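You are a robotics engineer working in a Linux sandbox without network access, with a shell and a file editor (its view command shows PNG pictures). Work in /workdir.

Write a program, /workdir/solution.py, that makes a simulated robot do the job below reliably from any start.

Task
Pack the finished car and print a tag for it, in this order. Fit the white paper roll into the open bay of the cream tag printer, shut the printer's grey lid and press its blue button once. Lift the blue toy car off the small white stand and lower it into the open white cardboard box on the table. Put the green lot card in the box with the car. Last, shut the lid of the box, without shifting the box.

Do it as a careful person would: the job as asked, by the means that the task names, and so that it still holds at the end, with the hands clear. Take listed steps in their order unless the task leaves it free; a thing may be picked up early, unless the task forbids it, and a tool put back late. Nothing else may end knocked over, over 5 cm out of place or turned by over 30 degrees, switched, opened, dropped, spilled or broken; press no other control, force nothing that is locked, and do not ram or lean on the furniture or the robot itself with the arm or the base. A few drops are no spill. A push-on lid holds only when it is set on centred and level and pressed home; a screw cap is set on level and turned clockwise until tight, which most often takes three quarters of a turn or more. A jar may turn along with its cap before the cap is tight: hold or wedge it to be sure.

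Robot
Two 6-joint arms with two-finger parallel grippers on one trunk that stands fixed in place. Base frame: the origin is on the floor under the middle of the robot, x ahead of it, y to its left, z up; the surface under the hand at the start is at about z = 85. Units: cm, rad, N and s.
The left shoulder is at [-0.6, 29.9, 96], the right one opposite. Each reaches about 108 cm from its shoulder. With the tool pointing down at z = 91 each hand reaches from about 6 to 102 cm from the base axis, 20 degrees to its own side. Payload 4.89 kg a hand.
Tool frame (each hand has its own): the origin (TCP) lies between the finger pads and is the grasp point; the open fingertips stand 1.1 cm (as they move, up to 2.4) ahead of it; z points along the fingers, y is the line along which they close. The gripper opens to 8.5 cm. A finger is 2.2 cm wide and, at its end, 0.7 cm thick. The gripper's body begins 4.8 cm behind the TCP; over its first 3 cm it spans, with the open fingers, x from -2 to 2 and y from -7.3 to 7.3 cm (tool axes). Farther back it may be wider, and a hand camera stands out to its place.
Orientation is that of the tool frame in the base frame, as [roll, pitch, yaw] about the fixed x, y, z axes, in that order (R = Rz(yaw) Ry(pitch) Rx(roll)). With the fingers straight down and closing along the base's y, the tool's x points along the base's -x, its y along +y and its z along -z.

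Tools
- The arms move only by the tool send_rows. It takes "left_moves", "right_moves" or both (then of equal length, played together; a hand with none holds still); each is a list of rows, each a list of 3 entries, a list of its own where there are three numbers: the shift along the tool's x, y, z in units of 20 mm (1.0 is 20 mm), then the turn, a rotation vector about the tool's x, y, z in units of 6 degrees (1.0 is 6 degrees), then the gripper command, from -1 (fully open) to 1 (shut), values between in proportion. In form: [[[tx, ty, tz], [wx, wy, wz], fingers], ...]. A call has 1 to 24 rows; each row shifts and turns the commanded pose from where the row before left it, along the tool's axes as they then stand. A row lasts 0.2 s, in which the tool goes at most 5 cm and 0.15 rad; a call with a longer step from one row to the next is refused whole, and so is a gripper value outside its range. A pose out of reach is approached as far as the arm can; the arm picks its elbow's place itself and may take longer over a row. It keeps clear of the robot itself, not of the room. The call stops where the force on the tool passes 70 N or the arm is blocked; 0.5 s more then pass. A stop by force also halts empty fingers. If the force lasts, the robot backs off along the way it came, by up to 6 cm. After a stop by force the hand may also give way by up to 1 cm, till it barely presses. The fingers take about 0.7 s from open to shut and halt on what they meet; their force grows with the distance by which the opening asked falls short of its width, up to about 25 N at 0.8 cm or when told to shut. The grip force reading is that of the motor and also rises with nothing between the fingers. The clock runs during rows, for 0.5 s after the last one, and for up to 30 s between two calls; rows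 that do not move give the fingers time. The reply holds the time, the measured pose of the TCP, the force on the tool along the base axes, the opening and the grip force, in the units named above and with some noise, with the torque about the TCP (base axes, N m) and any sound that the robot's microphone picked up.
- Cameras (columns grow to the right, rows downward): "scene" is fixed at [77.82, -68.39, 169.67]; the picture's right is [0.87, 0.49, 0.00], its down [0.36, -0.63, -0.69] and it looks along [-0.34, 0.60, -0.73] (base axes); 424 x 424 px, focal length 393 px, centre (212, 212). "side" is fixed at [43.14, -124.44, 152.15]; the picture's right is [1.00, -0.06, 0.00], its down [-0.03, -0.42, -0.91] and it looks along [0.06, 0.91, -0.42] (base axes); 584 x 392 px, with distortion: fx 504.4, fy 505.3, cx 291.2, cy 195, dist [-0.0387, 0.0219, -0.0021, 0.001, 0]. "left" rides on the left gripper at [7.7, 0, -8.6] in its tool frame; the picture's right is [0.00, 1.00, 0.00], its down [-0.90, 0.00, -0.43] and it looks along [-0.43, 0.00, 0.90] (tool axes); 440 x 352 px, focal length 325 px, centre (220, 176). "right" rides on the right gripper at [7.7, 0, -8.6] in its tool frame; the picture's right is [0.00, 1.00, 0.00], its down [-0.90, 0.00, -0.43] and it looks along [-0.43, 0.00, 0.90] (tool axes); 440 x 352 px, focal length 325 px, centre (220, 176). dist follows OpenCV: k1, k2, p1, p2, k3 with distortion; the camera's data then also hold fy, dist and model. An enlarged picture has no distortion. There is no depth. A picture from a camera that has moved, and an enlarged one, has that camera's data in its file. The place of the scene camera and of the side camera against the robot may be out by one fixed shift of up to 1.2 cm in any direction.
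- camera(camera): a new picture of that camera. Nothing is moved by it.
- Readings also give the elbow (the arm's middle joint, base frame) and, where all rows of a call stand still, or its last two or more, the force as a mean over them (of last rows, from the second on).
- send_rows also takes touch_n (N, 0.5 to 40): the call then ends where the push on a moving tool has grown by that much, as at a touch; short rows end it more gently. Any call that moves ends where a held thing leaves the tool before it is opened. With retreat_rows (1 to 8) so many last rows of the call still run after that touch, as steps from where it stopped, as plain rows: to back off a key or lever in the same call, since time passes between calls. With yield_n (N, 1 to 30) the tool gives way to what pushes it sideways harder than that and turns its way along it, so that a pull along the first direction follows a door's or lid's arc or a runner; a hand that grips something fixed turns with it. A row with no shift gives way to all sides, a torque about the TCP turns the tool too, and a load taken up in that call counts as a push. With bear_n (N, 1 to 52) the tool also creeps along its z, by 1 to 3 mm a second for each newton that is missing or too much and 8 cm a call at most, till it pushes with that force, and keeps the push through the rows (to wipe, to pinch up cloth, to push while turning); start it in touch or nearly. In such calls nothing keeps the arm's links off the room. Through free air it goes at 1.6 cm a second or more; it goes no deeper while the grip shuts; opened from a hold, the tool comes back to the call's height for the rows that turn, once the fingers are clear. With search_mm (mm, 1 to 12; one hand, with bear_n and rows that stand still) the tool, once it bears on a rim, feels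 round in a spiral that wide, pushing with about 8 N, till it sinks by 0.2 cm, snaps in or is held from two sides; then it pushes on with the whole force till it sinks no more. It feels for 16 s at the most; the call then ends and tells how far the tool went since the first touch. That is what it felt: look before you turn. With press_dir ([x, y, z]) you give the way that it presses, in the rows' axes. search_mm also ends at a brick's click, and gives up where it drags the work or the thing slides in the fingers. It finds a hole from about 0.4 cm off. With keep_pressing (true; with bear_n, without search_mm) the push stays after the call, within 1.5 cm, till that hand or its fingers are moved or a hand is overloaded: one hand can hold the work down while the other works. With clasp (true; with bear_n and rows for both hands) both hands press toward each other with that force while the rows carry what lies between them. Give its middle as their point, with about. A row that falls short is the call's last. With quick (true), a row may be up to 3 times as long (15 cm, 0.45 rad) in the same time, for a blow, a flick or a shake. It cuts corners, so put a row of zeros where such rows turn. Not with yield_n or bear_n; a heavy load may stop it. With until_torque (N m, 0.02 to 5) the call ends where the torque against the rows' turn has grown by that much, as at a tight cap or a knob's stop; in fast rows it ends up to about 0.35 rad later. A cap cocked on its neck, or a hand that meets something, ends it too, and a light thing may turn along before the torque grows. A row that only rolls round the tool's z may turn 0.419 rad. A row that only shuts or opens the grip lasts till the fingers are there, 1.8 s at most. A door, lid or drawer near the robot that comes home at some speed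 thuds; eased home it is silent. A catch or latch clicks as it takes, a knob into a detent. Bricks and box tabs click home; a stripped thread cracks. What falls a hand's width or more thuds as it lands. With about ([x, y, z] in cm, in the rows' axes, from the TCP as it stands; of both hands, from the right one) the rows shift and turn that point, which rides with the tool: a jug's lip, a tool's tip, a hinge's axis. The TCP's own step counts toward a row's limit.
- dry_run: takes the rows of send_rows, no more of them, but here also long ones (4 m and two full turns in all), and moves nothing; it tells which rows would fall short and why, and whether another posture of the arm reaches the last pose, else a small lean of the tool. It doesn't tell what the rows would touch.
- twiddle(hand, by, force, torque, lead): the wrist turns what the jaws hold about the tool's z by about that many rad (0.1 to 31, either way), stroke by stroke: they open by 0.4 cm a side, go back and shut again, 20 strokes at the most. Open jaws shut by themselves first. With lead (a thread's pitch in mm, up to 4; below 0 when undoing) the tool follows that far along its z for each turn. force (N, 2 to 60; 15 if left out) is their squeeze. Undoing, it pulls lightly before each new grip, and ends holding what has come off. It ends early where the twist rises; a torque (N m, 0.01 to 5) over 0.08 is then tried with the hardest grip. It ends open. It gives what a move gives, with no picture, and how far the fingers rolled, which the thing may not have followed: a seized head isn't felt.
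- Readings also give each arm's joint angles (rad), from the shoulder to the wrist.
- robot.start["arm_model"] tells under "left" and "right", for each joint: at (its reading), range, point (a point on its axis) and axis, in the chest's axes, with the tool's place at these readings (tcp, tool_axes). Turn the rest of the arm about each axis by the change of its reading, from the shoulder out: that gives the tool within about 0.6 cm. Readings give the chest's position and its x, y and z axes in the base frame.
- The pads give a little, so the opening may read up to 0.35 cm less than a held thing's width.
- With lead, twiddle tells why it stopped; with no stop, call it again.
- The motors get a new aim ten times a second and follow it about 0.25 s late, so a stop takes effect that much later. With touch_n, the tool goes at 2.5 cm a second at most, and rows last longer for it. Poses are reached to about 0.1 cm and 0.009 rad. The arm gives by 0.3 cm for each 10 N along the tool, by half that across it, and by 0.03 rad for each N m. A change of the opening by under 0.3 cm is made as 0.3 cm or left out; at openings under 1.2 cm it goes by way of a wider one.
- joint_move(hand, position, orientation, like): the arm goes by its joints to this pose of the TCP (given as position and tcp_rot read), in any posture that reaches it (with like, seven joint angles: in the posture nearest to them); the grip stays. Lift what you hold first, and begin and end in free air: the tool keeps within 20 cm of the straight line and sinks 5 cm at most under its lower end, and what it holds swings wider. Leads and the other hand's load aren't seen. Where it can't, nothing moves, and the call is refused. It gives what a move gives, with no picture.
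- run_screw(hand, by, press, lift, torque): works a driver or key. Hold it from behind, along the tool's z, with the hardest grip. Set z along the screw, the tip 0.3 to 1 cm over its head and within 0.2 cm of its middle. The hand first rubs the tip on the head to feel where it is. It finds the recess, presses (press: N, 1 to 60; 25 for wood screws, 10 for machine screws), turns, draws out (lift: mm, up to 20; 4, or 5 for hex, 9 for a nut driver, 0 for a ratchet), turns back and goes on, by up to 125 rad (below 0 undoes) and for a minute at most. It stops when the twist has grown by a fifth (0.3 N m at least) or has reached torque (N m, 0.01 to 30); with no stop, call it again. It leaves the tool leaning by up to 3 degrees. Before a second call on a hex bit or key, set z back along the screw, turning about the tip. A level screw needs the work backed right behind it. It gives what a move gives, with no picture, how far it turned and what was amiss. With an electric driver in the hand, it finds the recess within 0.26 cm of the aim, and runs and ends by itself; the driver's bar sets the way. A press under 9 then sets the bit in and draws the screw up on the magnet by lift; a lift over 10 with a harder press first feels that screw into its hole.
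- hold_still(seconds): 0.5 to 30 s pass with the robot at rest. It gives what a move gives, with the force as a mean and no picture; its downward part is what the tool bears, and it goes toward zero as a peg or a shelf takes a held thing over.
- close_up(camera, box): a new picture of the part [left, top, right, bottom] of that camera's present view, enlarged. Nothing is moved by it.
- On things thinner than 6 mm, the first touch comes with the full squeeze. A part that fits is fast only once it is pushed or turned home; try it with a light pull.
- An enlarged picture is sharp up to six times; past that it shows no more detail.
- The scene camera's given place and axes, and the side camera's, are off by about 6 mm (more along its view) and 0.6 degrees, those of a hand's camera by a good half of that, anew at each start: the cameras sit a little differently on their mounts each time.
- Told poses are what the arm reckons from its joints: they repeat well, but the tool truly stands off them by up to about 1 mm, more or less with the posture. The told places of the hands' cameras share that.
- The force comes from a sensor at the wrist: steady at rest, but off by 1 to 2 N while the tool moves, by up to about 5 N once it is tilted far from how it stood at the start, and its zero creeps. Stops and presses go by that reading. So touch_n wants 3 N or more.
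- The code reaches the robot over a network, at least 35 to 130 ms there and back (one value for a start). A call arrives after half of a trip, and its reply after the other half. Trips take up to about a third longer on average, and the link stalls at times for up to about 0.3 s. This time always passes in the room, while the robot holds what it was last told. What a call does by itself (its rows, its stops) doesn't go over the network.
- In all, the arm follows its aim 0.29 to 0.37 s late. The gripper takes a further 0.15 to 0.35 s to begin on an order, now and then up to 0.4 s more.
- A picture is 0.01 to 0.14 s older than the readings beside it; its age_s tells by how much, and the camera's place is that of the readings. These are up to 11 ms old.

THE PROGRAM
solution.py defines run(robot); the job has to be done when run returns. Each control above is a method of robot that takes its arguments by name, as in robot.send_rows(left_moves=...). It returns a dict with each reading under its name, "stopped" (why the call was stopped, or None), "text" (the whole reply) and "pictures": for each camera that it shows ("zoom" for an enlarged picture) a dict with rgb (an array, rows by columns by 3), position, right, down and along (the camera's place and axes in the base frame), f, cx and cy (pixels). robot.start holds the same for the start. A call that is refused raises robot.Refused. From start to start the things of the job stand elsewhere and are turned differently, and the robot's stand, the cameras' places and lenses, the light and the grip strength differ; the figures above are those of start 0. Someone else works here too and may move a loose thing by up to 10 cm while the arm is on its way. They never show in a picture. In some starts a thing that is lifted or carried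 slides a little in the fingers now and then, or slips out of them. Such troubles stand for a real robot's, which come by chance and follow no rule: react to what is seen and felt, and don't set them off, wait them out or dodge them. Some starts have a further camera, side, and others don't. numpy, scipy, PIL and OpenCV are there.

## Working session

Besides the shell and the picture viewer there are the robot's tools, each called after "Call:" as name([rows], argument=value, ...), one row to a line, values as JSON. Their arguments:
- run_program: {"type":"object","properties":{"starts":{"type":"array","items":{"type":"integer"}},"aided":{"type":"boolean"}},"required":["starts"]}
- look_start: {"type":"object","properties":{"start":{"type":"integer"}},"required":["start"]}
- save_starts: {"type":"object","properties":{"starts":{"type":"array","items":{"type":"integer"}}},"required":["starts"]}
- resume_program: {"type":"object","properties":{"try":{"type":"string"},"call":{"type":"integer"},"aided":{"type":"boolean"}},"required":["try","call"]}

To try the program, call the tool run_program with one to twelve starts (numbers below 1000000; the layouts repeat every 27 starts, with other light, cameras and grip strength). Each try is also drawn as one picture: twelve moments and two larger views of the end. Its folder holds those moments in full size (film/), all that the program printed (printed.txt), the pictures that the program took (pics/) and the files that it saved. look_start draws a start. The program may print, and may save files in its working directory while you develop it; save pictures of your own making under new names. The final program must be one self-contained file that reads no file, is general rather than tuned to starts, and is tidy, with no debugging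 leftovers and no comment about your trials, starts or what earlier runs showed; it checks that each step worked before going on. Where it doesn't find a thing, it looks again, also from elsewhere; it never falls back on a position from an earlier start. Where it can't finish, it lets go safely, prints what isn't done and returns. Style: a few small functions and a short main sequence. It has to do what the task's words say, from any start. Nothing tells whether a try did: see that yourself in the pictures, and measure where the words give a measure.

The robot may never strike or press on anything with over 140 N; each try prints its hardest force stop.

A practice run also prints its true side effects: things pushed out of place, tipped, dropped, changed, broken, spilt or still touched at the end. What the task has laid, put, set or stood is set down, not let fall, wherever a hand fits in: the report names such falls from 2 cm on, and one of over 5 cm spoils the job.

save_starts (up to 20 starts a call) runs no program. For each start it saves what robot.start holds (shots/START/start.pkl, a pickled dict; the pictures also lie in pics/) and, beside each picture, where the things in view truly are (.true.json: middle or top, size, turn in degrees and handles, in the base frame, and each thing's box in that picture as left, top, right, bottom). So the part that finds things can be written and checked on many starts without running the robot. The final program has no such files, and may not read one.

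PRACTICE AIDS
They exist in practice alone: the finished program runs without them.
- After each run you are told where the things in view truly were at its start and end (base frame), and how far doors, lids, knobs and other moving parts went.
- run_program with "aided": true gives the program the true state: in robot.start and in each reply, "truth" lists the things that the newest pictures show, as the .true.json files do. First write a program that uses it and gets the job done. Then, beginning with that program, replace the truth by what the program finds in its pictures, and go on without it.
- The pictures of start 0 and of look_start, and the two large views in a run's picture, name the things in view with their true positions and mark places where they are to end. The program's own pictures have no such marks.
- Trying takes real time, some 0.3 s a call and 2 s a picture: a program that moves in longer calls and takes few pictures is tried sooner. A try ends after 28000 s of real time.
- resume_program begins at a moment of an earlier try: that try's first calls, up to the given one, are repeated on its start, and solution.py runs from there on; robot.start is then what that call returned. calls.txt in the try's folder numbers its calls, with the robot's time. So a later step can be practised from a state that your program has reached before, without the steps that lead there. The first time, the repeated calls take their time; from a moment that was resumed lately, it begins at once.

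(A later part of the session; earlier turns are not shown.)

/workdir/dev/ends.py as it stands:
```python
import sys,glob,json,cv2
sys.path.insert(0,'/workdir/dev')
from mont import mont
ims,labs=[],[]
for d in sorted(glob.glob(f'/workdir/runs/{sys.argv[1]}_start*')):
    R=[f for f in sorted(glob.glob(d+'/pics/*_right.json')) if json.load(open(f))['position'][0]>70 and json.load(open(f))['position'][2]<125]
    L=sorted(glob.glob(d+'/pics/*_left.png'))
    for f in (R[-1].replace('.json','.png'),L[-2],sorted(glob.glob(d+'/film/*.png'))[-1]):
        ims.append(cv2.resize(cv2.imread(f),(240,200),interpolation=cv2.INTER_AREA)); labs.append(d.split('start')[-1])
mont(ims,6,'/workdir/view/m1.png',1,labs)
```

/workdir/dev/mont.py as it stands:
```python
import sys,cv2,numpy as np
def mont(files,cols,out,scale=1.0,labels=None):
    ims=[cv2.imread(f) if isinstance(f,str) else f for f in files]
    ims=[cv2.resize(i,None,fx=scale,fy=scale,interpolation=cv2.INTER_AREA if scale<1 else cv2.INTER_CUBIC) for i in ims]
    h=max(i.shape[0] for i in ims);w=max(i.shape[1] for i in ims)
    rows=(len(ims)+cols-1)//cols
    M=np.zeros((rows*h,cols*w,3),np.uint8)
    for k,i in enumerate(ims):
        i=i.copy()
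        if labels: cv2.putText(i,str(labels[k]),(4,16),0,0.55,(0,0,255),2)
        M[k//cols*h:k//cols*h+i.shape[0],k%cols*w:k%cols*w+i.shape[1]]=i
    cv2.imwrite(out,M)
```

Call:
run_program(starts=[1026,1027,1028,1029,1030,1031,1032,1033,1034])

```text
start 1026: the program ran to its end; ended at 383 s after 192 calls; force stops 0; side effects: none; picture: runs/059_start1026/film.png
truly, at the start (base frame, cm): tag roll middle [44.0, -15.0, 88.0], turned -42.0 degrees; printer roll bay top [84.4, -25.5, 86.4], turned -90.0 degrees; printer lid middle [89.1, -25.5, 98.4], turned to 80.0 degrees (shut 0.0, open 105.0); print button middle [77.5, -28.9, 93.5], slid to -0.0 (shut 0.0, open 0.3); toy car middle [58.7, 34.2, 91.5], turned -35.0 degrees; toy box middle [36.6, 1.7, 89.3], turned -82.0 degrees; lot card middle [38.9, -37.0, 91.7], turned -90.0 degrees; box lid middle [43.1, 2.7, 99.8], turned to 100.0 degrees (shut 0.0, open 150.0); direction switch middle [61.5, -11.5, 103.9], slid to -0.5 (shut -0.5, open 0.5); cordless screwdriver middle [63.5, -11.5, 97.5], turned -90.0 degrees; start button middle [61.9, 6.5, 88.7], slid to -0.0 (shut 0.0, open 0.3); stop button middle [61.9, 0.5, 88.7], slid to -0.0 (shut 0.0, open 0.3); car roof middle [56.0, 16.4, 85.3], turned -80.0 degrees; bonnet screw middle [56.8, 31.5, 92.3], turned -35.0 degrees; front left wheel middle [58.9, 28.1, 89.7], turned to 0.0 degrees (shut 0.0, open 360.0); spare screw middle [52.0, -7.6, 85.8], turned 10.0 degrees
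truly, at the end (base frame, cm): tag roll middle [84.0, -25.8, 89.3], turned 0.0 degrees; printer lid middle [85.1, -25.5, 93.9], turned to -0.0 degrees (shut 0.0, open 105.0); print button middle [77.5, -28.9, 93.5], slid to -0.0 (shut 0.0, open 0.3); toy car middle [36.0, 1.4, 88.9], turned -172.0 degrees; toy box middle [36.5, 1.7, 89.3], turned -82.0 degrees; lot card middle [40.2, 2.0, 89.0], turned 98.0 degrees; box lid middle [35.9, 1.6, 93.6], turned to -0.0 degrees (shut 0.0, open 150.0); tape measure middle [39.0, -37.0, 88.3], turned -90.0 degrees; bench scale tare button middle [54.9, -54.0, 86.9], slid to -0.0 (shut 0.0, open 0.2); bench scale middle [63.5, -48.5, 85.9], turned -90.0 degrees
truly, parts that move: printer lid turns from 0 (shut) to 105 (open) degrees: 80 at the start, -0 to 80 on the way, -0 at the end; print button slides from 0 (shut) to 3 (open) mm: -0 at the start, -0 to 2.5 on the way, -0 at the end; box lid turns from 0 (shut) to 150 (open) degrees: 100 at the start, -0 to 100.3 on the way, -0 at the end; direction switch slides from -5 (shut) to 5 (open) mm: -5 at the start, -5 to -5 on the way, -5 at the end; start button slides from 0 (shut) to 3 (open) mm: -0 at the start, -0 to -0 on the way, -0 at the end; stop button slides from 0 (shut) to 3 (open) mm: -0 at the start, -0 to -0 on the way, -0 at the end; front left wheel turns from 0 (shut) to 360 (open) degrees: 0 at the start, 0 to 9 on the way, 9 at the end; bench scale tare button slides from 0 (shut) to 2 (open) mm: -0 at the start, -0 to -0 on the way, -0 at the end
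All done.

start 1027: the program ran to its end; ended at 387 s after 187 calls; force stops 0; side effects: none; picture: runs/059_start1027/film.png
truly, at the start (base frame, cm): tag roll middle [36.9, -9.1, 88.0], turned 146.0 degrees; printer lid middle [89.1, -25.5, 98.4], turned to 80.0 degrees (shut 0.0, open 105.0); print button middle [77.5, -28.9, 93.5], slid to -0.0 (shut 0.0, open 0.3); toy car middle [58.7, 34.2, 91.5], turned -35.0 degrees; toy box middle [37.0, 11.1, 89.3], turned -1.0 degrees; lot card middle [38.9, -37.0, 91.7], turned -90.0 degrees; box lid middle [37.1, 17.7, 99.8], turned to 100.0 degrees (shut 0.0, open 150.0); cordless screwdriver middle [63.5, -11.5, 97.5], turned -90.0 degrees; bench scale middle [63.5, -48.5, 85.9], turned -90.0 degrees; spare wheel middle [59.1, -27.2, 86.0], turned -71.0 degrees; tape measure middle [39.0, -37.0, 88.3], turned -90.0 degrees; bench scale tare button middle [54.9, -54.0, 86.9], slid to -0.0 (shut 0.0, open 0.2); spare wheel middle [55.7, -25.3, 86.0], turned -47.0 degrees; bonnet screw middle [56.8, 31.5, 92.3], turned -35.0 degrees; parts tray middle [57.5, -24.5, 86.8], turned -88.0 degrees; spare wheel middle [59.3, -23.1, 86.0], turned -58.0 degrees
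truly, at the end (base frame, cm): tag roll middle [84.1, -25.6, 89.3], turned 180.0 degrees; printer lid middle [85.1, -25.5, 93.9], turned to -0.0 degrees (shut 0.0, open 105.0); print button middle [77.5, -28.9, 93.5], slid to -0.0 (shut 0.0, open 0.3); toy car middle [36.7, 10.3, 88.9], turned -92.0 degrees; toy box middle [37.0, 10.8, 89.3], turned -1.0 degrees; lot card middle [37.2, 14.5, 88.9], turned -2.0 degrees; box lid middle [37.0, 10.3, 93.6], turned to -0.0 degrees (shut 0.0, open 150.0); tape measure middle [39.0, -37.0, 88.3], turned -90.0 degrees; bench scale tare button middle [54.9, -54.0, 86.9], slid to -0.0 (shut 0.0, open 0.2); bench scale middle [63.5, -48.5, 85.9], turned -90.0 degrees
truly, parts that move: printer lid turns from 0 (shut) to 105 (open) degrees: 80 at the start, -0 to 80 on the way, -0 at the end; print button slides from 0 (shut) to 3 (open) mm: -0 at the start, -0 to 2.4 on the way, -0 at the end; box lid turns from 0 (shut) to 150 (open) degrees: 100 at the start, -0 to 100.8 on the way, -0 at the end; bench scale tare button slides from 0 (shut) to 2 (open) mm: -0 at the start, -0 to -0 on the way, -0 at the end; rear right wheel turns from 0 (shut) to 360 (open) degrees: 0 at the start, 0 to 1.4 on the way, 1.4 at the end; front right wheel turns from 0 (shut) to 360 (open) degrees: 0 at the start, 0 to 1.4 on the way, 1.3 at the end; rear left wheel turns from 0 (shut) to 360 (open) degrees: 0 at the start, -0.5 to 1.3 on the way, 1.2 at the end; front left wheel turns from 0 (shut) to 360 (open) degrees: 0 at the start, 0 to 9.9 on the way, 9.9 at the end
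All done.

start 1028: the program ran to its end; ended at 381 s after 187 calls; force stops 0; side effects: none; picture: runs/059_start1028/film.png
truly, at the start (base frame, cm): tag roll middle [45.8, -23.6, 88.0], turned -66.0 degrees; printer roll bay top [89.4, -30.5, 86.4], turned -90.0 degrees; printer lid middle [94.1, -30.5, 98.4], turned to 80.0 degrees (shut 0.0, open 105.0); print button middle [82.5, -33.9, 93.5], slid to -0.0 (shut 0.0, open 0.3); toy car middle [63.7, 29.2, 91.5], turned -35.0 degrees; toy box middle [41.8, -1.9, 89.3], turned 177.0 degrees; lot card middle [43.9, -42.0, 91.7], turned -90.0 degrees; box lid middle [41.5, -8.5, 99.8], turned to 100.0 degrees (shut 0.0, open 150.0); bonnet screw middle [61.8, 26.5, 92.3], turned -35.0 degrees; front right wheel middle [57.9, 27.3, 89.7], turned to 0.0 degrees (shut 0.0, open 360.0); front left wheel middle [63.9, 23.1, 89.7], turned to 0.0 degrees (shut 0.0, open 360.0); direction switch middle [66.5, -16.5, 103.9], slid to -0.5 (shut -0.5, open 0.5); car roof middle [64.7, 30.6, 94.1], turned -35.0 degrees; car roof middle [61.0, 11.4, 85.3], turned -80.0 degrees; roof screw middle [65.1, 31.2, 94.2], turned -35.0 degrees; start button middle [66.9, 1.5, 88.7], slid to -0.0 (shut 0.0, open 0.3)
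truly, at the end (base frame, cm): tag roll middle [89.1, -30.5, 89.3], turned 0.0 degrees; printer lid middle [90.1, -30.5, 93.9], turned to -0.0 degrees (shut 0.0, open 105.0); print button middle [82.5, -33.9, 93.5], slid to -0.0 (shut 0.0, open 0.3); toy car middle [41.9, -1.4, 88.9], turned -91.0 degrees; toy box middle [41.8, -1.8, 89.3], turned 177.0 degrees; lot card middle [41.5, -5.7, 89.0], turned -2.0 degrees; box lid middle [41.8, -1.2, 93.6], turned to -0.0 degrees (shut 0.0, open 150.0); tape measure middle [44.0, -42.0, 88.3], turned -90.0 degrees; bench scale tare button middle [59.9, -59.0, 86.9], slid to -0.0 (shut 0.0, open 0.2); bench scale middle [68.5, -53.5, 85.9], turned -90.0 degrees; car roof middle [48.2, 86.1, 93.3], turned -90.0 degrees
truly, parts that move: printer lid turns from 0 (shut) to 105 (open) degrees: 80 at the start, -0 to 80 on the way, -0 at the end; print button slides from 0 (shut) to 3 (open) mm: -0 at the start, -0 to 2.4 on the way, -0 at the end; box lid turns from 0 (shut) to 150 (open) degrees: 100 at the start, -0 to 100.2 on the way, -0 at the end; front right wheel turns from 0 (shut) to 360 (open) degrees: 0 at the start, 0 to 8.5 on the way, 8.5 at the end; front left wheel turns from 0 (shut) to 360 (open) degrees: 0 at the start, 0 to 1.8 on the way, 1.8 at the end; direction switch slides from -5 (shut) to 5 (open) mm: -5 at the start, -5 to -5 on the way, -5 at the end; start button slides from 0 (shut) to 3 (open) mm: -0 at the start, -0 to -0 on the way, -0 at the end; rear right wheel turns from 0 (shut) to 360 (open) degrees: 0 at the start, -0.6 to 3.3 on the way, 3.3 at the end
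Trouble: the roll slipped out of the fingers
All done.

start 1029: the program ran to its end; ended at 393 s after 186 calls; force stops 0; side effects: none; picture: runs/059_start1029/film.png
truly, at the start (base frame, cm): tag roll middle [47.9, -18.2, 88.0], turned 16.0 degrees; printer lid middle [89.1, -20.5, 98.4], turned to 80.0 degrees (shut 0.0, open 105.0); print button middle [77.5, -23.9, 93.5], slid to -0.0 (shut 0.0, open 0.3); toy car middle [58.7, 39.2, 91.5], turned -35.0 degrees; toy box middle [38.6, 8.6, 89.3], turned -14.0 degrees; lot card middle [38.9, -32.0, 91.7], turned -90.0 degrees; box lid middle [40.2, 15.0, 99.8], turned to 100.0 degrees (shut 0.0, open 150.0); direction switch middle [61.5, -6.5, 103.9], slid to -0.5 (shut -0.5, open 0.5); cordless screwdriver middle [63.5, -6.5, 97.5], turned -90.0 degrees; tape measure middle [39.0, -32.0, 88.3], turned -90.0 degrees; start button middle [61.9, 11.5, 88.7], slid to -0.0 (shut 0.0, open 0.3); spare wheel middle [55.7, -20.3, 86.0], turned -47.0 degrees; parts tray middle [57.5, -19.5, 86.8], turned -88.0 degrees; spare wheel middle [59.1, -22.2, 86.0], turned -71.0 degrees; spare wheel middle [55.8, -16.5, 86.0], turned -82.0 degrees; stop button middle [61.9, 5.5, 88.7], slid to -0.0 (shut 0.0, open 0.3)
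truly, at the end (base frame, cm): tag roll middle [84.1, -20.5, 89.3], turned 1.0 degrees; printer lid middle [85.1, -20.5, 93.9], turned to -0.0 degrees (shut 0.0, open 105.0); print button middle [77.5, -23.9, 93.5], slid to -0.0 (shut 0.0, open 0.3); toy car middle [38.4, 7.9, 88.9], turned -104.0 degrees; toy box middle [38.6, 8.3, 89.3], turned -14.0 degrees; lot card middle [39.3, 12.0, 88.9], turned -14.0 degrees; box lid middle [38.4, 7.8, 93.6], turned to -0.0 degrees (shut 0.0, open 150.0); bench scale tare button middle [54.9, -49.0, 86.9], slid to -0.0 (shut 0.0, open 0.2); tape measure middle [39.0, -32.0, 88.3], turned -90.0 degrees; bench scale middle [63.5, -43.5, 85.9], turned -90.0 degrees
truly, parts that move: printer lid turns from 0 (shut) to 105 (open) degrees: 80 at the start, -0 to 80 on the way, -0 at the end; print button slides from 0 (shut) to 3 (open) mm: -0 at the start, -0 to 2.4 on the way, -0 at the end; box lid turns from 0 (shut) to 150 (open) degrees: 100 at the start, -0 to 101.1 on the way, -0 at the end; direction switch slides from -5 (shut) to 5 (open) mm: -5 at the start, -5 to -5 on the way, -5 at the end; start button slides from 0 (shut) to 3 (open) mm: -0 at the start, -0 to -0 on the way, -0 at the end; stop button slides from 0 (shut) to 3 (open) mm: -0 at the start, -0 to -0 on the way, -0 at the end; rear right wheel turns from 0 (shut) to 360 (open) degrees: 0 at the start, 0 to 0.5 on the way, 0.5 at the end; front right wheel turns from 0 (shut) to 360 (open) degrees: 0 at the start, 0 to 0.6 on the way, 0.6 at the end
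All done.

start 1030: the program ran to its end; ended at 384 s after 187 calls; force stops 0; side effects: none; picture: runs/059_start1030/film.png
truly, at the start (base frame, cm): tag roll middle [46.9, -21.1, 88.0], turned 140.0 degrees; printer lid middle [89.1, -25.5, 98.4], turned to 80.0 degrees (shut 0.0, open 105.0); print button middle [77.5, -28.9, 93.5], slid to -0.0 (shut 0.0, open 0.3); toy car middle [58.7, 34.2, 91.5], turned -35.0 degrees; toy box middle [48.0, 3.7, 89.3], turned 171.0 degrees; lot card middle [38.9, -37.0, 91.7], turned -90.0 degrees; box lid middle [46.9, -2.8, 99.8], turned to 100.0 degrees (shut 0.0, open 150.0); direction switch middle [61.5, -11.5, 103.9], slid to -0.5 (shut -0.5, open 0.5); cordless screwdriver middle [63.5, -11.5, 97.5], turned -90.0 degrees; spare wheel middle [55.7, -25.3, 86.0], turned -47.0 degrees; parts tray middle [57.5, -24.5, 86.8], turned -88.0 degrees; spare wheel middle [55.8, -21.5, 86.0], turned -82.0 degrees; tape measure middle [39.0, -37.0, 88.3], turned -90.0 degrees; spare wheel middle [59.1, -27.2, 86.0], turned -71.0 degrees; spare wheel middle [59.3, -23.1, 86.0], turned -58.0 degrees; spare screw middle [53.0, -10.6, 85.8], turned -130.0 degrees
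truly, at the end (base frame, cm): tag roll middle [84.3, -25.5, 89.3], turned 180.0 degrees; printer lid middle [85.1, -25.5, 93.9], turned to -0.0 degrees (shut 0.0, open 105.0); print button middle [77.5, -28.9, 93.5], slid to -0.0 (shut 0.0, open 0.3); toy car middle [48.3, 4.4, 88.9], turned -98.0 degrees; toy box middle [48.1, 4.1, 89.3], turned 171.0 degrees; lot card middle [47.3, 0.3, 89.0], turned -8.0 degrees; box lid middle [48.2, 4.6, 93.6], turned to -0.0 degrees (shut 0.0, open 150.0); tape measure middle [39.0, -37.0, 88.3], turned -90.0 degrees; bench scale tare button middle [54.9, -54.0, 86.9], slid to -0.0 (shut 0.0, open 0.2); bench scale middle [63.5, -48.5, 85.9], turned -90.0 degrees
truly, parts that move: printer lid turns from 0 (shut) to 105 (open) degrees: 80 at the start, -0 to 80 on the way, -0 at the end; print button slides from 0 (shut) to 3 (open) mm: -0 at the start, -0 to 2.4 on the way, -0 at the end; box lid turns from 0 (shut) to 150 (open) degrees: 100 at the start, -0 to 100.3 on the way, -0 at the end; direction switch slides from -5 (shut) to 5 (open) mm: -5 at the start, -5 to -5 on the way, -5 at the end; rear right wheel turns from 0 (shut) to 360 (open) degrees: 0 at the start, -6.8 to 0 on the way, -6.6 at the end; front right wheel turns from 0 (shut) to 360 (open) degrees: 0 at the start, 0 to 9.9 on the way, 9.4 at the end; bench scale tare button slides from 0 (shut) to 2 (open) mm: -0 at the start, -0 to -0 on the way, -0 at the end; lamp switch turns from -12 (shut) to 12 (open) degrees: -12 at the start, -12 to -12 on the way, -12 at the end
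All done.

start 1031: the program ran to its end; ended at 398 s after 187 calls; force stops 0; side effects: none; picture: runs/059_start1031/film.png
truly, at the start (base frame, cm): tag roll middle [49.1, -25.5, 88.0], turned -140.0 degrees; printer roll bay top [89.4, -25.5, 86.4], turned -90.0 degrees; printer lid middle [94.1, -25.5, 98.4], turned to 80.0 degrees (shut 0.0, open 105.0); print button middle [82.5, -28.9, 93.5], slid to -0.0 (shut 0.0, open 0.3); toy car middle [63.7, 34.2, 91.5], turned -35.0 degrees; toy box middle [46.9, -5.5, 89.3], turned -87.0 degrees; lot card middle [43.9, -37.0, 91.7], turned -90.0 degrees; box lid middle [53.5, -5.2, 99.8], turned to 100.0 degrees (shut 0.0, open 150.0); direction switch middle [66.5, -11.5, 103.9], slid to -0.5 (shut -0.5, open 0.5); cordless screwdriver middle [68.5, -11.5, 97.5], turned -90.0 degrees; tape measure middle [44.0, -37.0, 88.3], turned -90.0 degrees; spare wheel middle [60.7, -25.3, 86.0], turned -47.0 degrees; spare wheel middle [64.1, -27.2, 86.0], turned -71.0 degrees; parts tray middle [62.5, -24.5, 86.8], turned -88.0 degrees; spare wheel middle [60.8, -21.5, 86.0], turned -82.0 degrees; spare wheel middle [64.3, -23.1, 86.0], turned -58.0 degrees
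truly, at the end (base frame, cm): tag roll middle [89.0, -25.7, 89.2], turned 180.0 degrees; printer lid middle [90.1, -25.5, 93.9], turned to -0.0 degrees (shut 0.0, open 105.0); print button middle [82.5, -28.9, 93.5], slid to -0.0 (shut 0.0, open 0.3); toy car middle [46.5, -6.0, 88.9], turned -177.0 degrees; toy box middle [46.8, -5.5, 89.3], turned -87.0 degrees; lot card middle [50.7, -5.3, 88.9], turned 93.0 degrees; box lid middle [46.3, -5.5, 93.6], turned to -0.0 degrees (shut 0.0, open 150.0); tape measure middle [44.0, -37.0, 88.3], turned -90.0 degrees; bench scale tare button middle [59.9, -54.0, 86.9], slid to -0.0 (shut 0.0, open 0.2); bench scale middle [68.5, -48.5, 85.9], turned -90.0 degrees
truly, parts that move: printer lid turns from 0 (shut) to 105 (open) degrees: 80 at the start, -0 to 80 on the way, -0 at the end; print button slides from 0 (shut) to 3 (open) mm: -0 at the start, -0 to 2.5 on the way, -0 at the end; box lid turns from 0 (shut) to 150 (open) degrees: 100 at the start, -0 to 100.1 on the way, -0 at the end; direction switch slides from -5 (shut) to 5 (open) mm: -5 at the start, -5 to -5 on the way, -5 at the end; rear right wheel turns from 0 (shut) to 360 (open) degrees: 0 at the start, 0 to 0.2 on the way, 0.2 at the end; front right wheel turns from 0 (shut) to 360 (open) degrees: 0 at the start, 0 to 0.2 on the way, 0.2 at the end; bench scale tare button slides from 0 (shut) to 2 (open) mm: -0 at the start, -0 to -0 on the way, -0 at the end; lamp switch turns from -12 (shut) to 12 (open) degrees: -12 at the start, -12 to -12 on the way, -12 at the end
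All done.

start 1032: the program ran to its end; ended at 390 s after 189 calls; force stops 0; side effects: none; picture: runs/059_start1032/film.png
truly, at the start (base frame, cm): tag roll middle [50.1, -13.1, 88.0], turned 118.0 degrees; printer lid middle [94.1, -20.5, 98.4], turned to 80.0 degrees (shut 0.0, open 105.0); print button middle [82.5, -23.9, 93.5], slid to -0.0 (shut 0.0, open 0.3); toy car middle [63.7, 39.2, 91.5], turned -35.0 degrees; toy box middle [43.6, 7.7, 89.3], turned 110.0 degrees; lot card middle [44.0, -32.0, 91.7], turned -90.0 degrees; box lid middle [37.4, 5.4, 99.8], turned to 100.0 degrees (shut 0.0, open 150.0); direction switch middle [66.6, -6.5, 103.9], slid to -0.5 (shut -0.5, open 0.5); tape measure middle [44.0, -32.0, 88.3], turned -90.0 degrees; bonnet screw middle [61.8, 36.5, 92.3], turned -35.0 degrees; cordless screwdriver middle [68.5, -6.5, 97.5], turned -90.0 degrees; spare wheel middle [60.7, -20.3, 86.0], turned -47.0 degrees; front right wheel middle [57.9, 37.3, 89.7], turned to 0.0 degrees (shut 0.0, open 360.0); car roof middle [61.0, 21.5, 85.3], turned -80.0 degrees; parts tray middle [62.5, -19.5, 86.8], turned -88.0 degrees; spare wheel middle [64.1, -22.2, 86.0], turned -71.0 degrees
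truly, at the end (base frame, cm): tag roll middle [89.4, -20.4, 89.2], turned 179.0 degrees; printer lid middle [90.1, -20.5, 93.9], turned to -0.0 degrees (shut 0.0, open 105.0); toy car middle [44.5, 8.0, 88.9], turned -159.0 degrees; toy box middle [43.9, 7.8, 89.3], turned 111.0 degrees; lot card middle [40.5, 6.4, 88.8], turned 111.0 degrees; box lid middle [44.4, 8.0, 93.6], turned to -0.0 degrees (shut 0.0, open 150.0); tape measure middle [44.0, -32.0, 88.3], turned -90.0 degrees; bench scale tare button middle [59.9, -49.0, 86.9], slid to -0.0 (shut 0.0, open 0.2)
truly, parts that move: printer lid turns from 0 (shut) to 105 (open) degrees: 80 at the start, -0 to 80 on the way, -0 at the end; print button slides from 0 (shut) to 3 (open) mm: -0 at the start, -0 to 2.5 on the way, -0 at the end; box lid turns from 0 (shut) to 150 (open) degrees: 100 at the start, -0 to 100.6 on the way, -0 at the end; direction switch slides from -5 (shut) to 5 (open) mm: -5 at the start, -5 to -5 on the way, -5 at the end; front right wheel turns from 0 (shut) to 360 (open) degrees: 0 at the start, 0 to 0.6 on the way, 0.6 at the end; bench scale tare button slides from 0 (shut) to 2 (open) mm: -0 at the start, -0 to -0 on the way, -0 at the end; front left wheel turns from 0 (shut) to 360 (open) degrees: 0 at the start, 0 to 0 on the way, -0 at the end; rear right wheel turns from 0 (shut) to 360 (open) degrees: 0 at the start, -2.6 to 0.5 on the way, -2.4 at the end
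All done.

start 1033: the program ran to its end; ended at 413 s after 208 calls; force stops 0; side effects: none; picture: runs/059_start1033/film.png
truly, at the start (base frame, cm): tag roll middle [40.2, -6.4, 88.0], turned -14.0 degrees; printer lid middle [89.1, -25.5, 98.4], turned to 80.0 degrees (shut 0.0, open 105.0); print button middle [77.5, -28.9, 93.5], slid to -0.0 (shut 0.0, open 0.3); toy car middle [58.7, 34.2, 91.5], turned -35.0 degrees; toy box middle [44.4, 10.7, 89.3], turned 91.0 degrees; lot card middle [38.9, -37.0, 91.7], turned -90.0 degrees; box lid middle [37.8, 10.5, 99.8], turned to 100.0 degrees (shut 0.0, open 150.0); direction switch middle [61.5, -11.5, 103.9], slid to -0.5 (shut -0.5, open 0.5); cordless screwdriver middle [63.5, -11.5, 97.5], turned -90.0 degrees; bonnet screw middle [56.8, 31.5, 92.3], turned -35.0 degrees; spare wheel middle [55.7, -25.3, 86.0], turned -47.0 degrees; spare wheel middle [55.8, -21.5, 86.0], turned -82.0 degrees; parts tray middle [57.5, -24.5, 86.8], turned -88.0 degrees; spare wheel middle [59.3, -23.1, 86.0], turned -58.0 degrees; spare wheel middle [59.1, -27.2, 86.0], turned -71.0 degrees; car roof middle [59.7, 35.6, 94.1], turned -35.0 degrees
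truly, at the end (base frame, cm): tag roll middle [84.1, -25.4, 89.3], turned -1.0 degrees; printer lid middle [85.1, -25.5, 93.9], turned to -0.0 degrees (shut 0.0, open 105.0); print button middle [77.5, -28.9, 93.5], slid to -0.0 (shut 0.0, open 0.3); toy car middle [45.1, 9.9, 88.9], turned -179.0 degrees; toy box middle [44.6, 10.6, 89.3], turned 92.0 degrees; lot card middle [40.9, 10.4, 88.9], turned 92.0 degrees; box lid middle [45.1, 10.7, 93.6], turned to -0.0 degrees (shut 0.0, open 150.0); tape measure middle [39.0, -37.0, 88.3], turned -90.0 degrees; bench scale tare button middle [54.9, -54.0, 86.9], slid to -0.0 (shut 0.0, open 0.2); bench scale middle [63.5, -48.5, 85.9], turned -90.0 degrees
truly, parts that move: printer lid turns from 0 (shut) to 105 (open) degrees: 80 at the start, -0 to 80 on the way, -0 at the end; print button slides from 0 (shut) to 3 (open) mm: -0 at the start, -0 to 2.4 on the way, -0 at the end; box lid turns from 0 (shut) to 150 (open) degrees: 100 at the start, -0 to 101.9 on the way, -0 at the end; direction switch slides from -5 (shut) to 5 (open) mm: -5 at the start, -5 to -5 on the way, -5 at the end; rear right wheel turns from 0 (shut) to 360 (open) degrees: 0 at the start, -21.9 to 0 on the way, -20 at the end; front right wheel turns from 0 (shut) to 360 (open) degrees: 0 at the start, -2.6 to 0 on the way, -0.6 at the end; rear left wheel turns from 0 (shut) to 360 (open) degrees: 0 at the start, -2.9 to 0 on the way, -1 at the end; front left wheel turns from 0 (shut) to 360 (open) degrees: 0 at the start, -2.9 to 0 on the way, -0.9 at the end
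All done.

start 1034: the program ran to its end; ended at 379 s after 187 calls; force stops 0; side effects: none; picture: runs/059_start1034/film.png
truly, at the start (base frame, cm): tag roll middle [38.3, -10.6, 88.0], turned -14.0 degrees; printer lid middle [89.1, -25.5, 98.4], turned to 80.0 degrees (shut 0.0, open 105.0); print button middle [77.5, -28.9, 93.5], slid to -0.0 (shut 0.0, open 0.3); toy car middle [58.7, 34.2, 91.5], turned -35.0 degrees; toy box middle [34.4, 14.5, 89.3], turned -89.0 degrees; lot card middle [38.9, -37.0, 91.7], turned -90.0 degrees; box lid middle [41.0, 14.6, 99.8], turned to 100.0 degrees (shut 0.0, open 150.0); direction switch middle [61.5, -11.5, 103.9], slid to -0.5 (shut -0.5, open 0.5); cordless screwdriver middle [63.5, -11.5, 97.5], turned -90.0 degrees; spare wheel middle [55.7, -25.3, 86.0], turned -47.0 degrees; parts tray middle [57.5, -24.5, 86.8], turned -88.0 degrees; spare wheel middle [55.8, -21.5, 86.0], turned -82.0 degrees; spare wheel middle [59.1, -27.2, 86.0], turned -71.0 degrees; tape measure middle [39.0, -37.0, 88.3], turned -90.0 degrees; spare wheel middle [59.3, -23.1, 86.0], turned -58.0 degrees; spare screw middle [53.0, -10.6, 85.8], turned -130.0 degrees
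truly, at the end (base frame, cm): tag roll middle [84.1, -25.5, 89.3], turned -1.0 degrees; printer lid middle [85.1, -25.5, 93.9], turned to -0.0 degrees (shut 0.0, open 105.0); print button middle [77.5, -28.9, 93.5], slid to -0.0 (shut 0.0, open 0.3); toy car middle [33.5, 14.3, 88.9], turned 179.0 degrees; toy box middle [34.1, 14.5, 89.3], turned -90.0 degrees; lot card middle [37.8, 14.1, 88.9], turned 89.0 degrees; box lid middle [33.5, 14.5, 93.6], turned to -0.0 degrees (shut 0.0, open 150.0); tape measure middle [39.0, -37.0, 88.3], turned -90.0 degrees; bench scale tare button middle [54.9, -54.0, 86.9], slid to -0.0 (shut 0.0, open 0.2); bench scale middle [63.5, -48.5, 85.9], turned -90.0 degrees
truly, parts that move: printer lid turns from 0 (shut) to 105 (open) degrees: 80 at the start, -0 to 80 on the way, -0 at the end; print button slides from 0 (shut) to 3 (open) mm: -0 at the start, -0 to 2.4 on the way, -0 at the end; box lid turns from 0 (shut) to 150 (open) degrees: 100 at the start, -0 to 101.5 on the way, -0 at the end; direction switch slides from -5 (shut) to 5 (open) mm: -5 at the start, -5 to -5 on the way, -5 at the end; rear right wheel turns from 0 (shut) to 360 (open) degrees: 0 at the start, -0.1 to 0.1 on the way, -0.1 at the end; front right wheel turns from 0 (shut) to 360 (open) degrees: 0 at the start, 0 to 0.1 on the way, 0.1 at the end; bench scale tare button slides from 0 (shut) to 2 (open) mm: -0 at the start, -0 to -0 on the way, -0 at the end; lamp switch turns from -12 (shut) to 12 (open) degrees: -12 at the start, -12 to -12 on the way, -12 at the end
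All done.
```

```bash
cd /workdir && python3 dev/ends.py 059
```

```text
(no output)
```

View /workdir/view/m1.png

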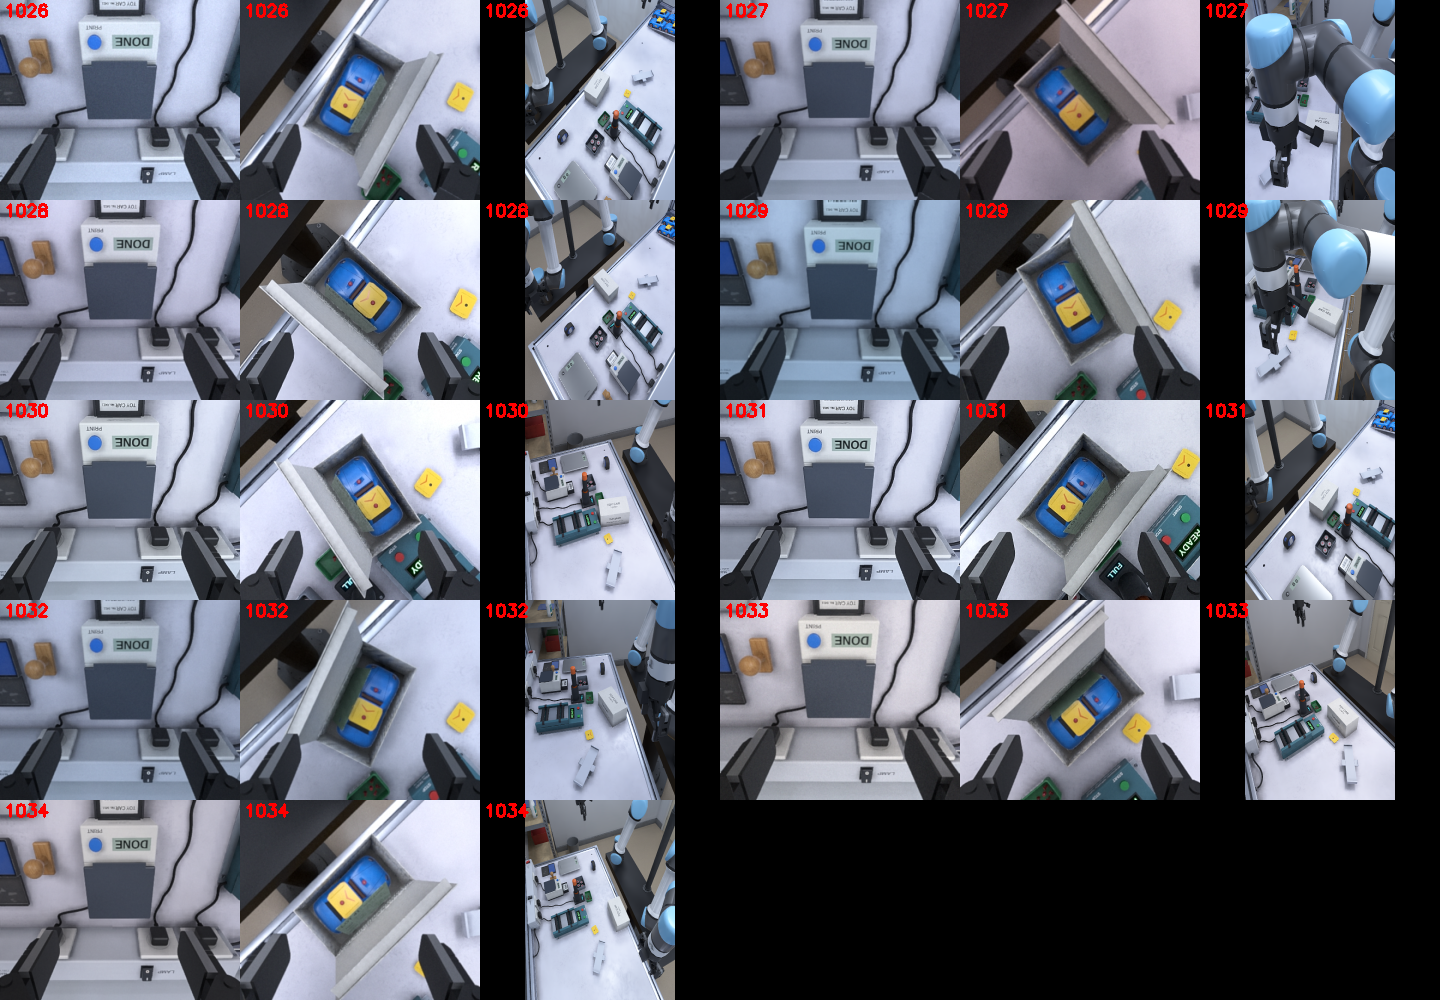

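```bash
cd /workdir && cat runs/059_start1028/calls.txt | sed -n 1,90p | cut -c1-170
```

```text
1 0.1 s camera
2 0.3 s camera
3 0.6 s dry_run
4 2.7 s send_rows
5 2.8 s camera
6 2.8 s dry_run
7 5.7 s send_rows
8 5.8 s camera
9 5.9 s dry_run
10 8.8 s send_rows
11 8.8 s camera
12 8.9 s dry_run
13 12.2 s send_rows
14 12.2 s camera
15 14.8 s send_rows
16 14.8 s dry_run
17 16.9 s send_rows
18 17.0 s camera
19 17.1 s dry_run
20 20.0 s send_rows
21 20.0 s camera
22 20.1 s dry_run
23 23.1 s send_rows
24 23.2 s camera
25 26.9 s send_rows
26 40.5 s send_rows
27 40.6 s camera
28 45.4 s send_rows
29 45.4 s dry_run
30 45.9 s dry_run
31 51.4 s send_rows
32 53.1 s send_rows
33 53.2 s camera
34 55.1 s send_rows
35 55.2 s camera
36 59.3 s send_rows
37 61.4 s send_rows
38 62.8 s send_rows
39 64.3 s dry_run
40 69.8 s send_rows
41 72.9 s send_rows
42 76.2 s send_rows
43 76.2 s camera
44 76.3 s camera
45 78.3 s send_rows
46 81.6 s send_rows
47 83.7 s send_rows
48 85.2 s send_rows
49 86.7 s send_rows
50 92.2 s send_rows
51 94.2 s send_rows
52 95.3 s send_rows
53 99.3 s send_rows
54 101.9 s send_rows
55 103.4 s send_rows
56 105.5 s send_rows
57 110.5 s send_rows
58 111.8 s send_rows
59 113.3 s send_rows
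60 114.2 s send_rows
61 115.7 s send_rows
62 116.6 s send_rows
63 121.3 s send_rows
64 121.3 s camera
65 123.2 s send_rows
66 125.3 s send_rows
67 129.8 s send_rows
68 134.7 s send_rows
69 136.8 s send_rows
70 138.1 s send_rows
71 139.7 s send_rows
72 142.4 s send_rows
73 142.5 s camera
74 144.6 s send_rows
75 147.1 s send_rows
76 149.6 s send_rows
77 150.9 s send_rows
78 152.6 s send_rows
79 154.9 s send_rows
80 155.0 s camera
81 159.8 s send_rows
82 159.9 s dry_run
83 165.5 s send_rows
84 168.4 s send_rows
85 168.5 s camera
86 168.6 s dry_run
87 174.1 s send_rows
88 179.4 s send_rows
89 179.4 s camera
90 179.6 s dry_run
```

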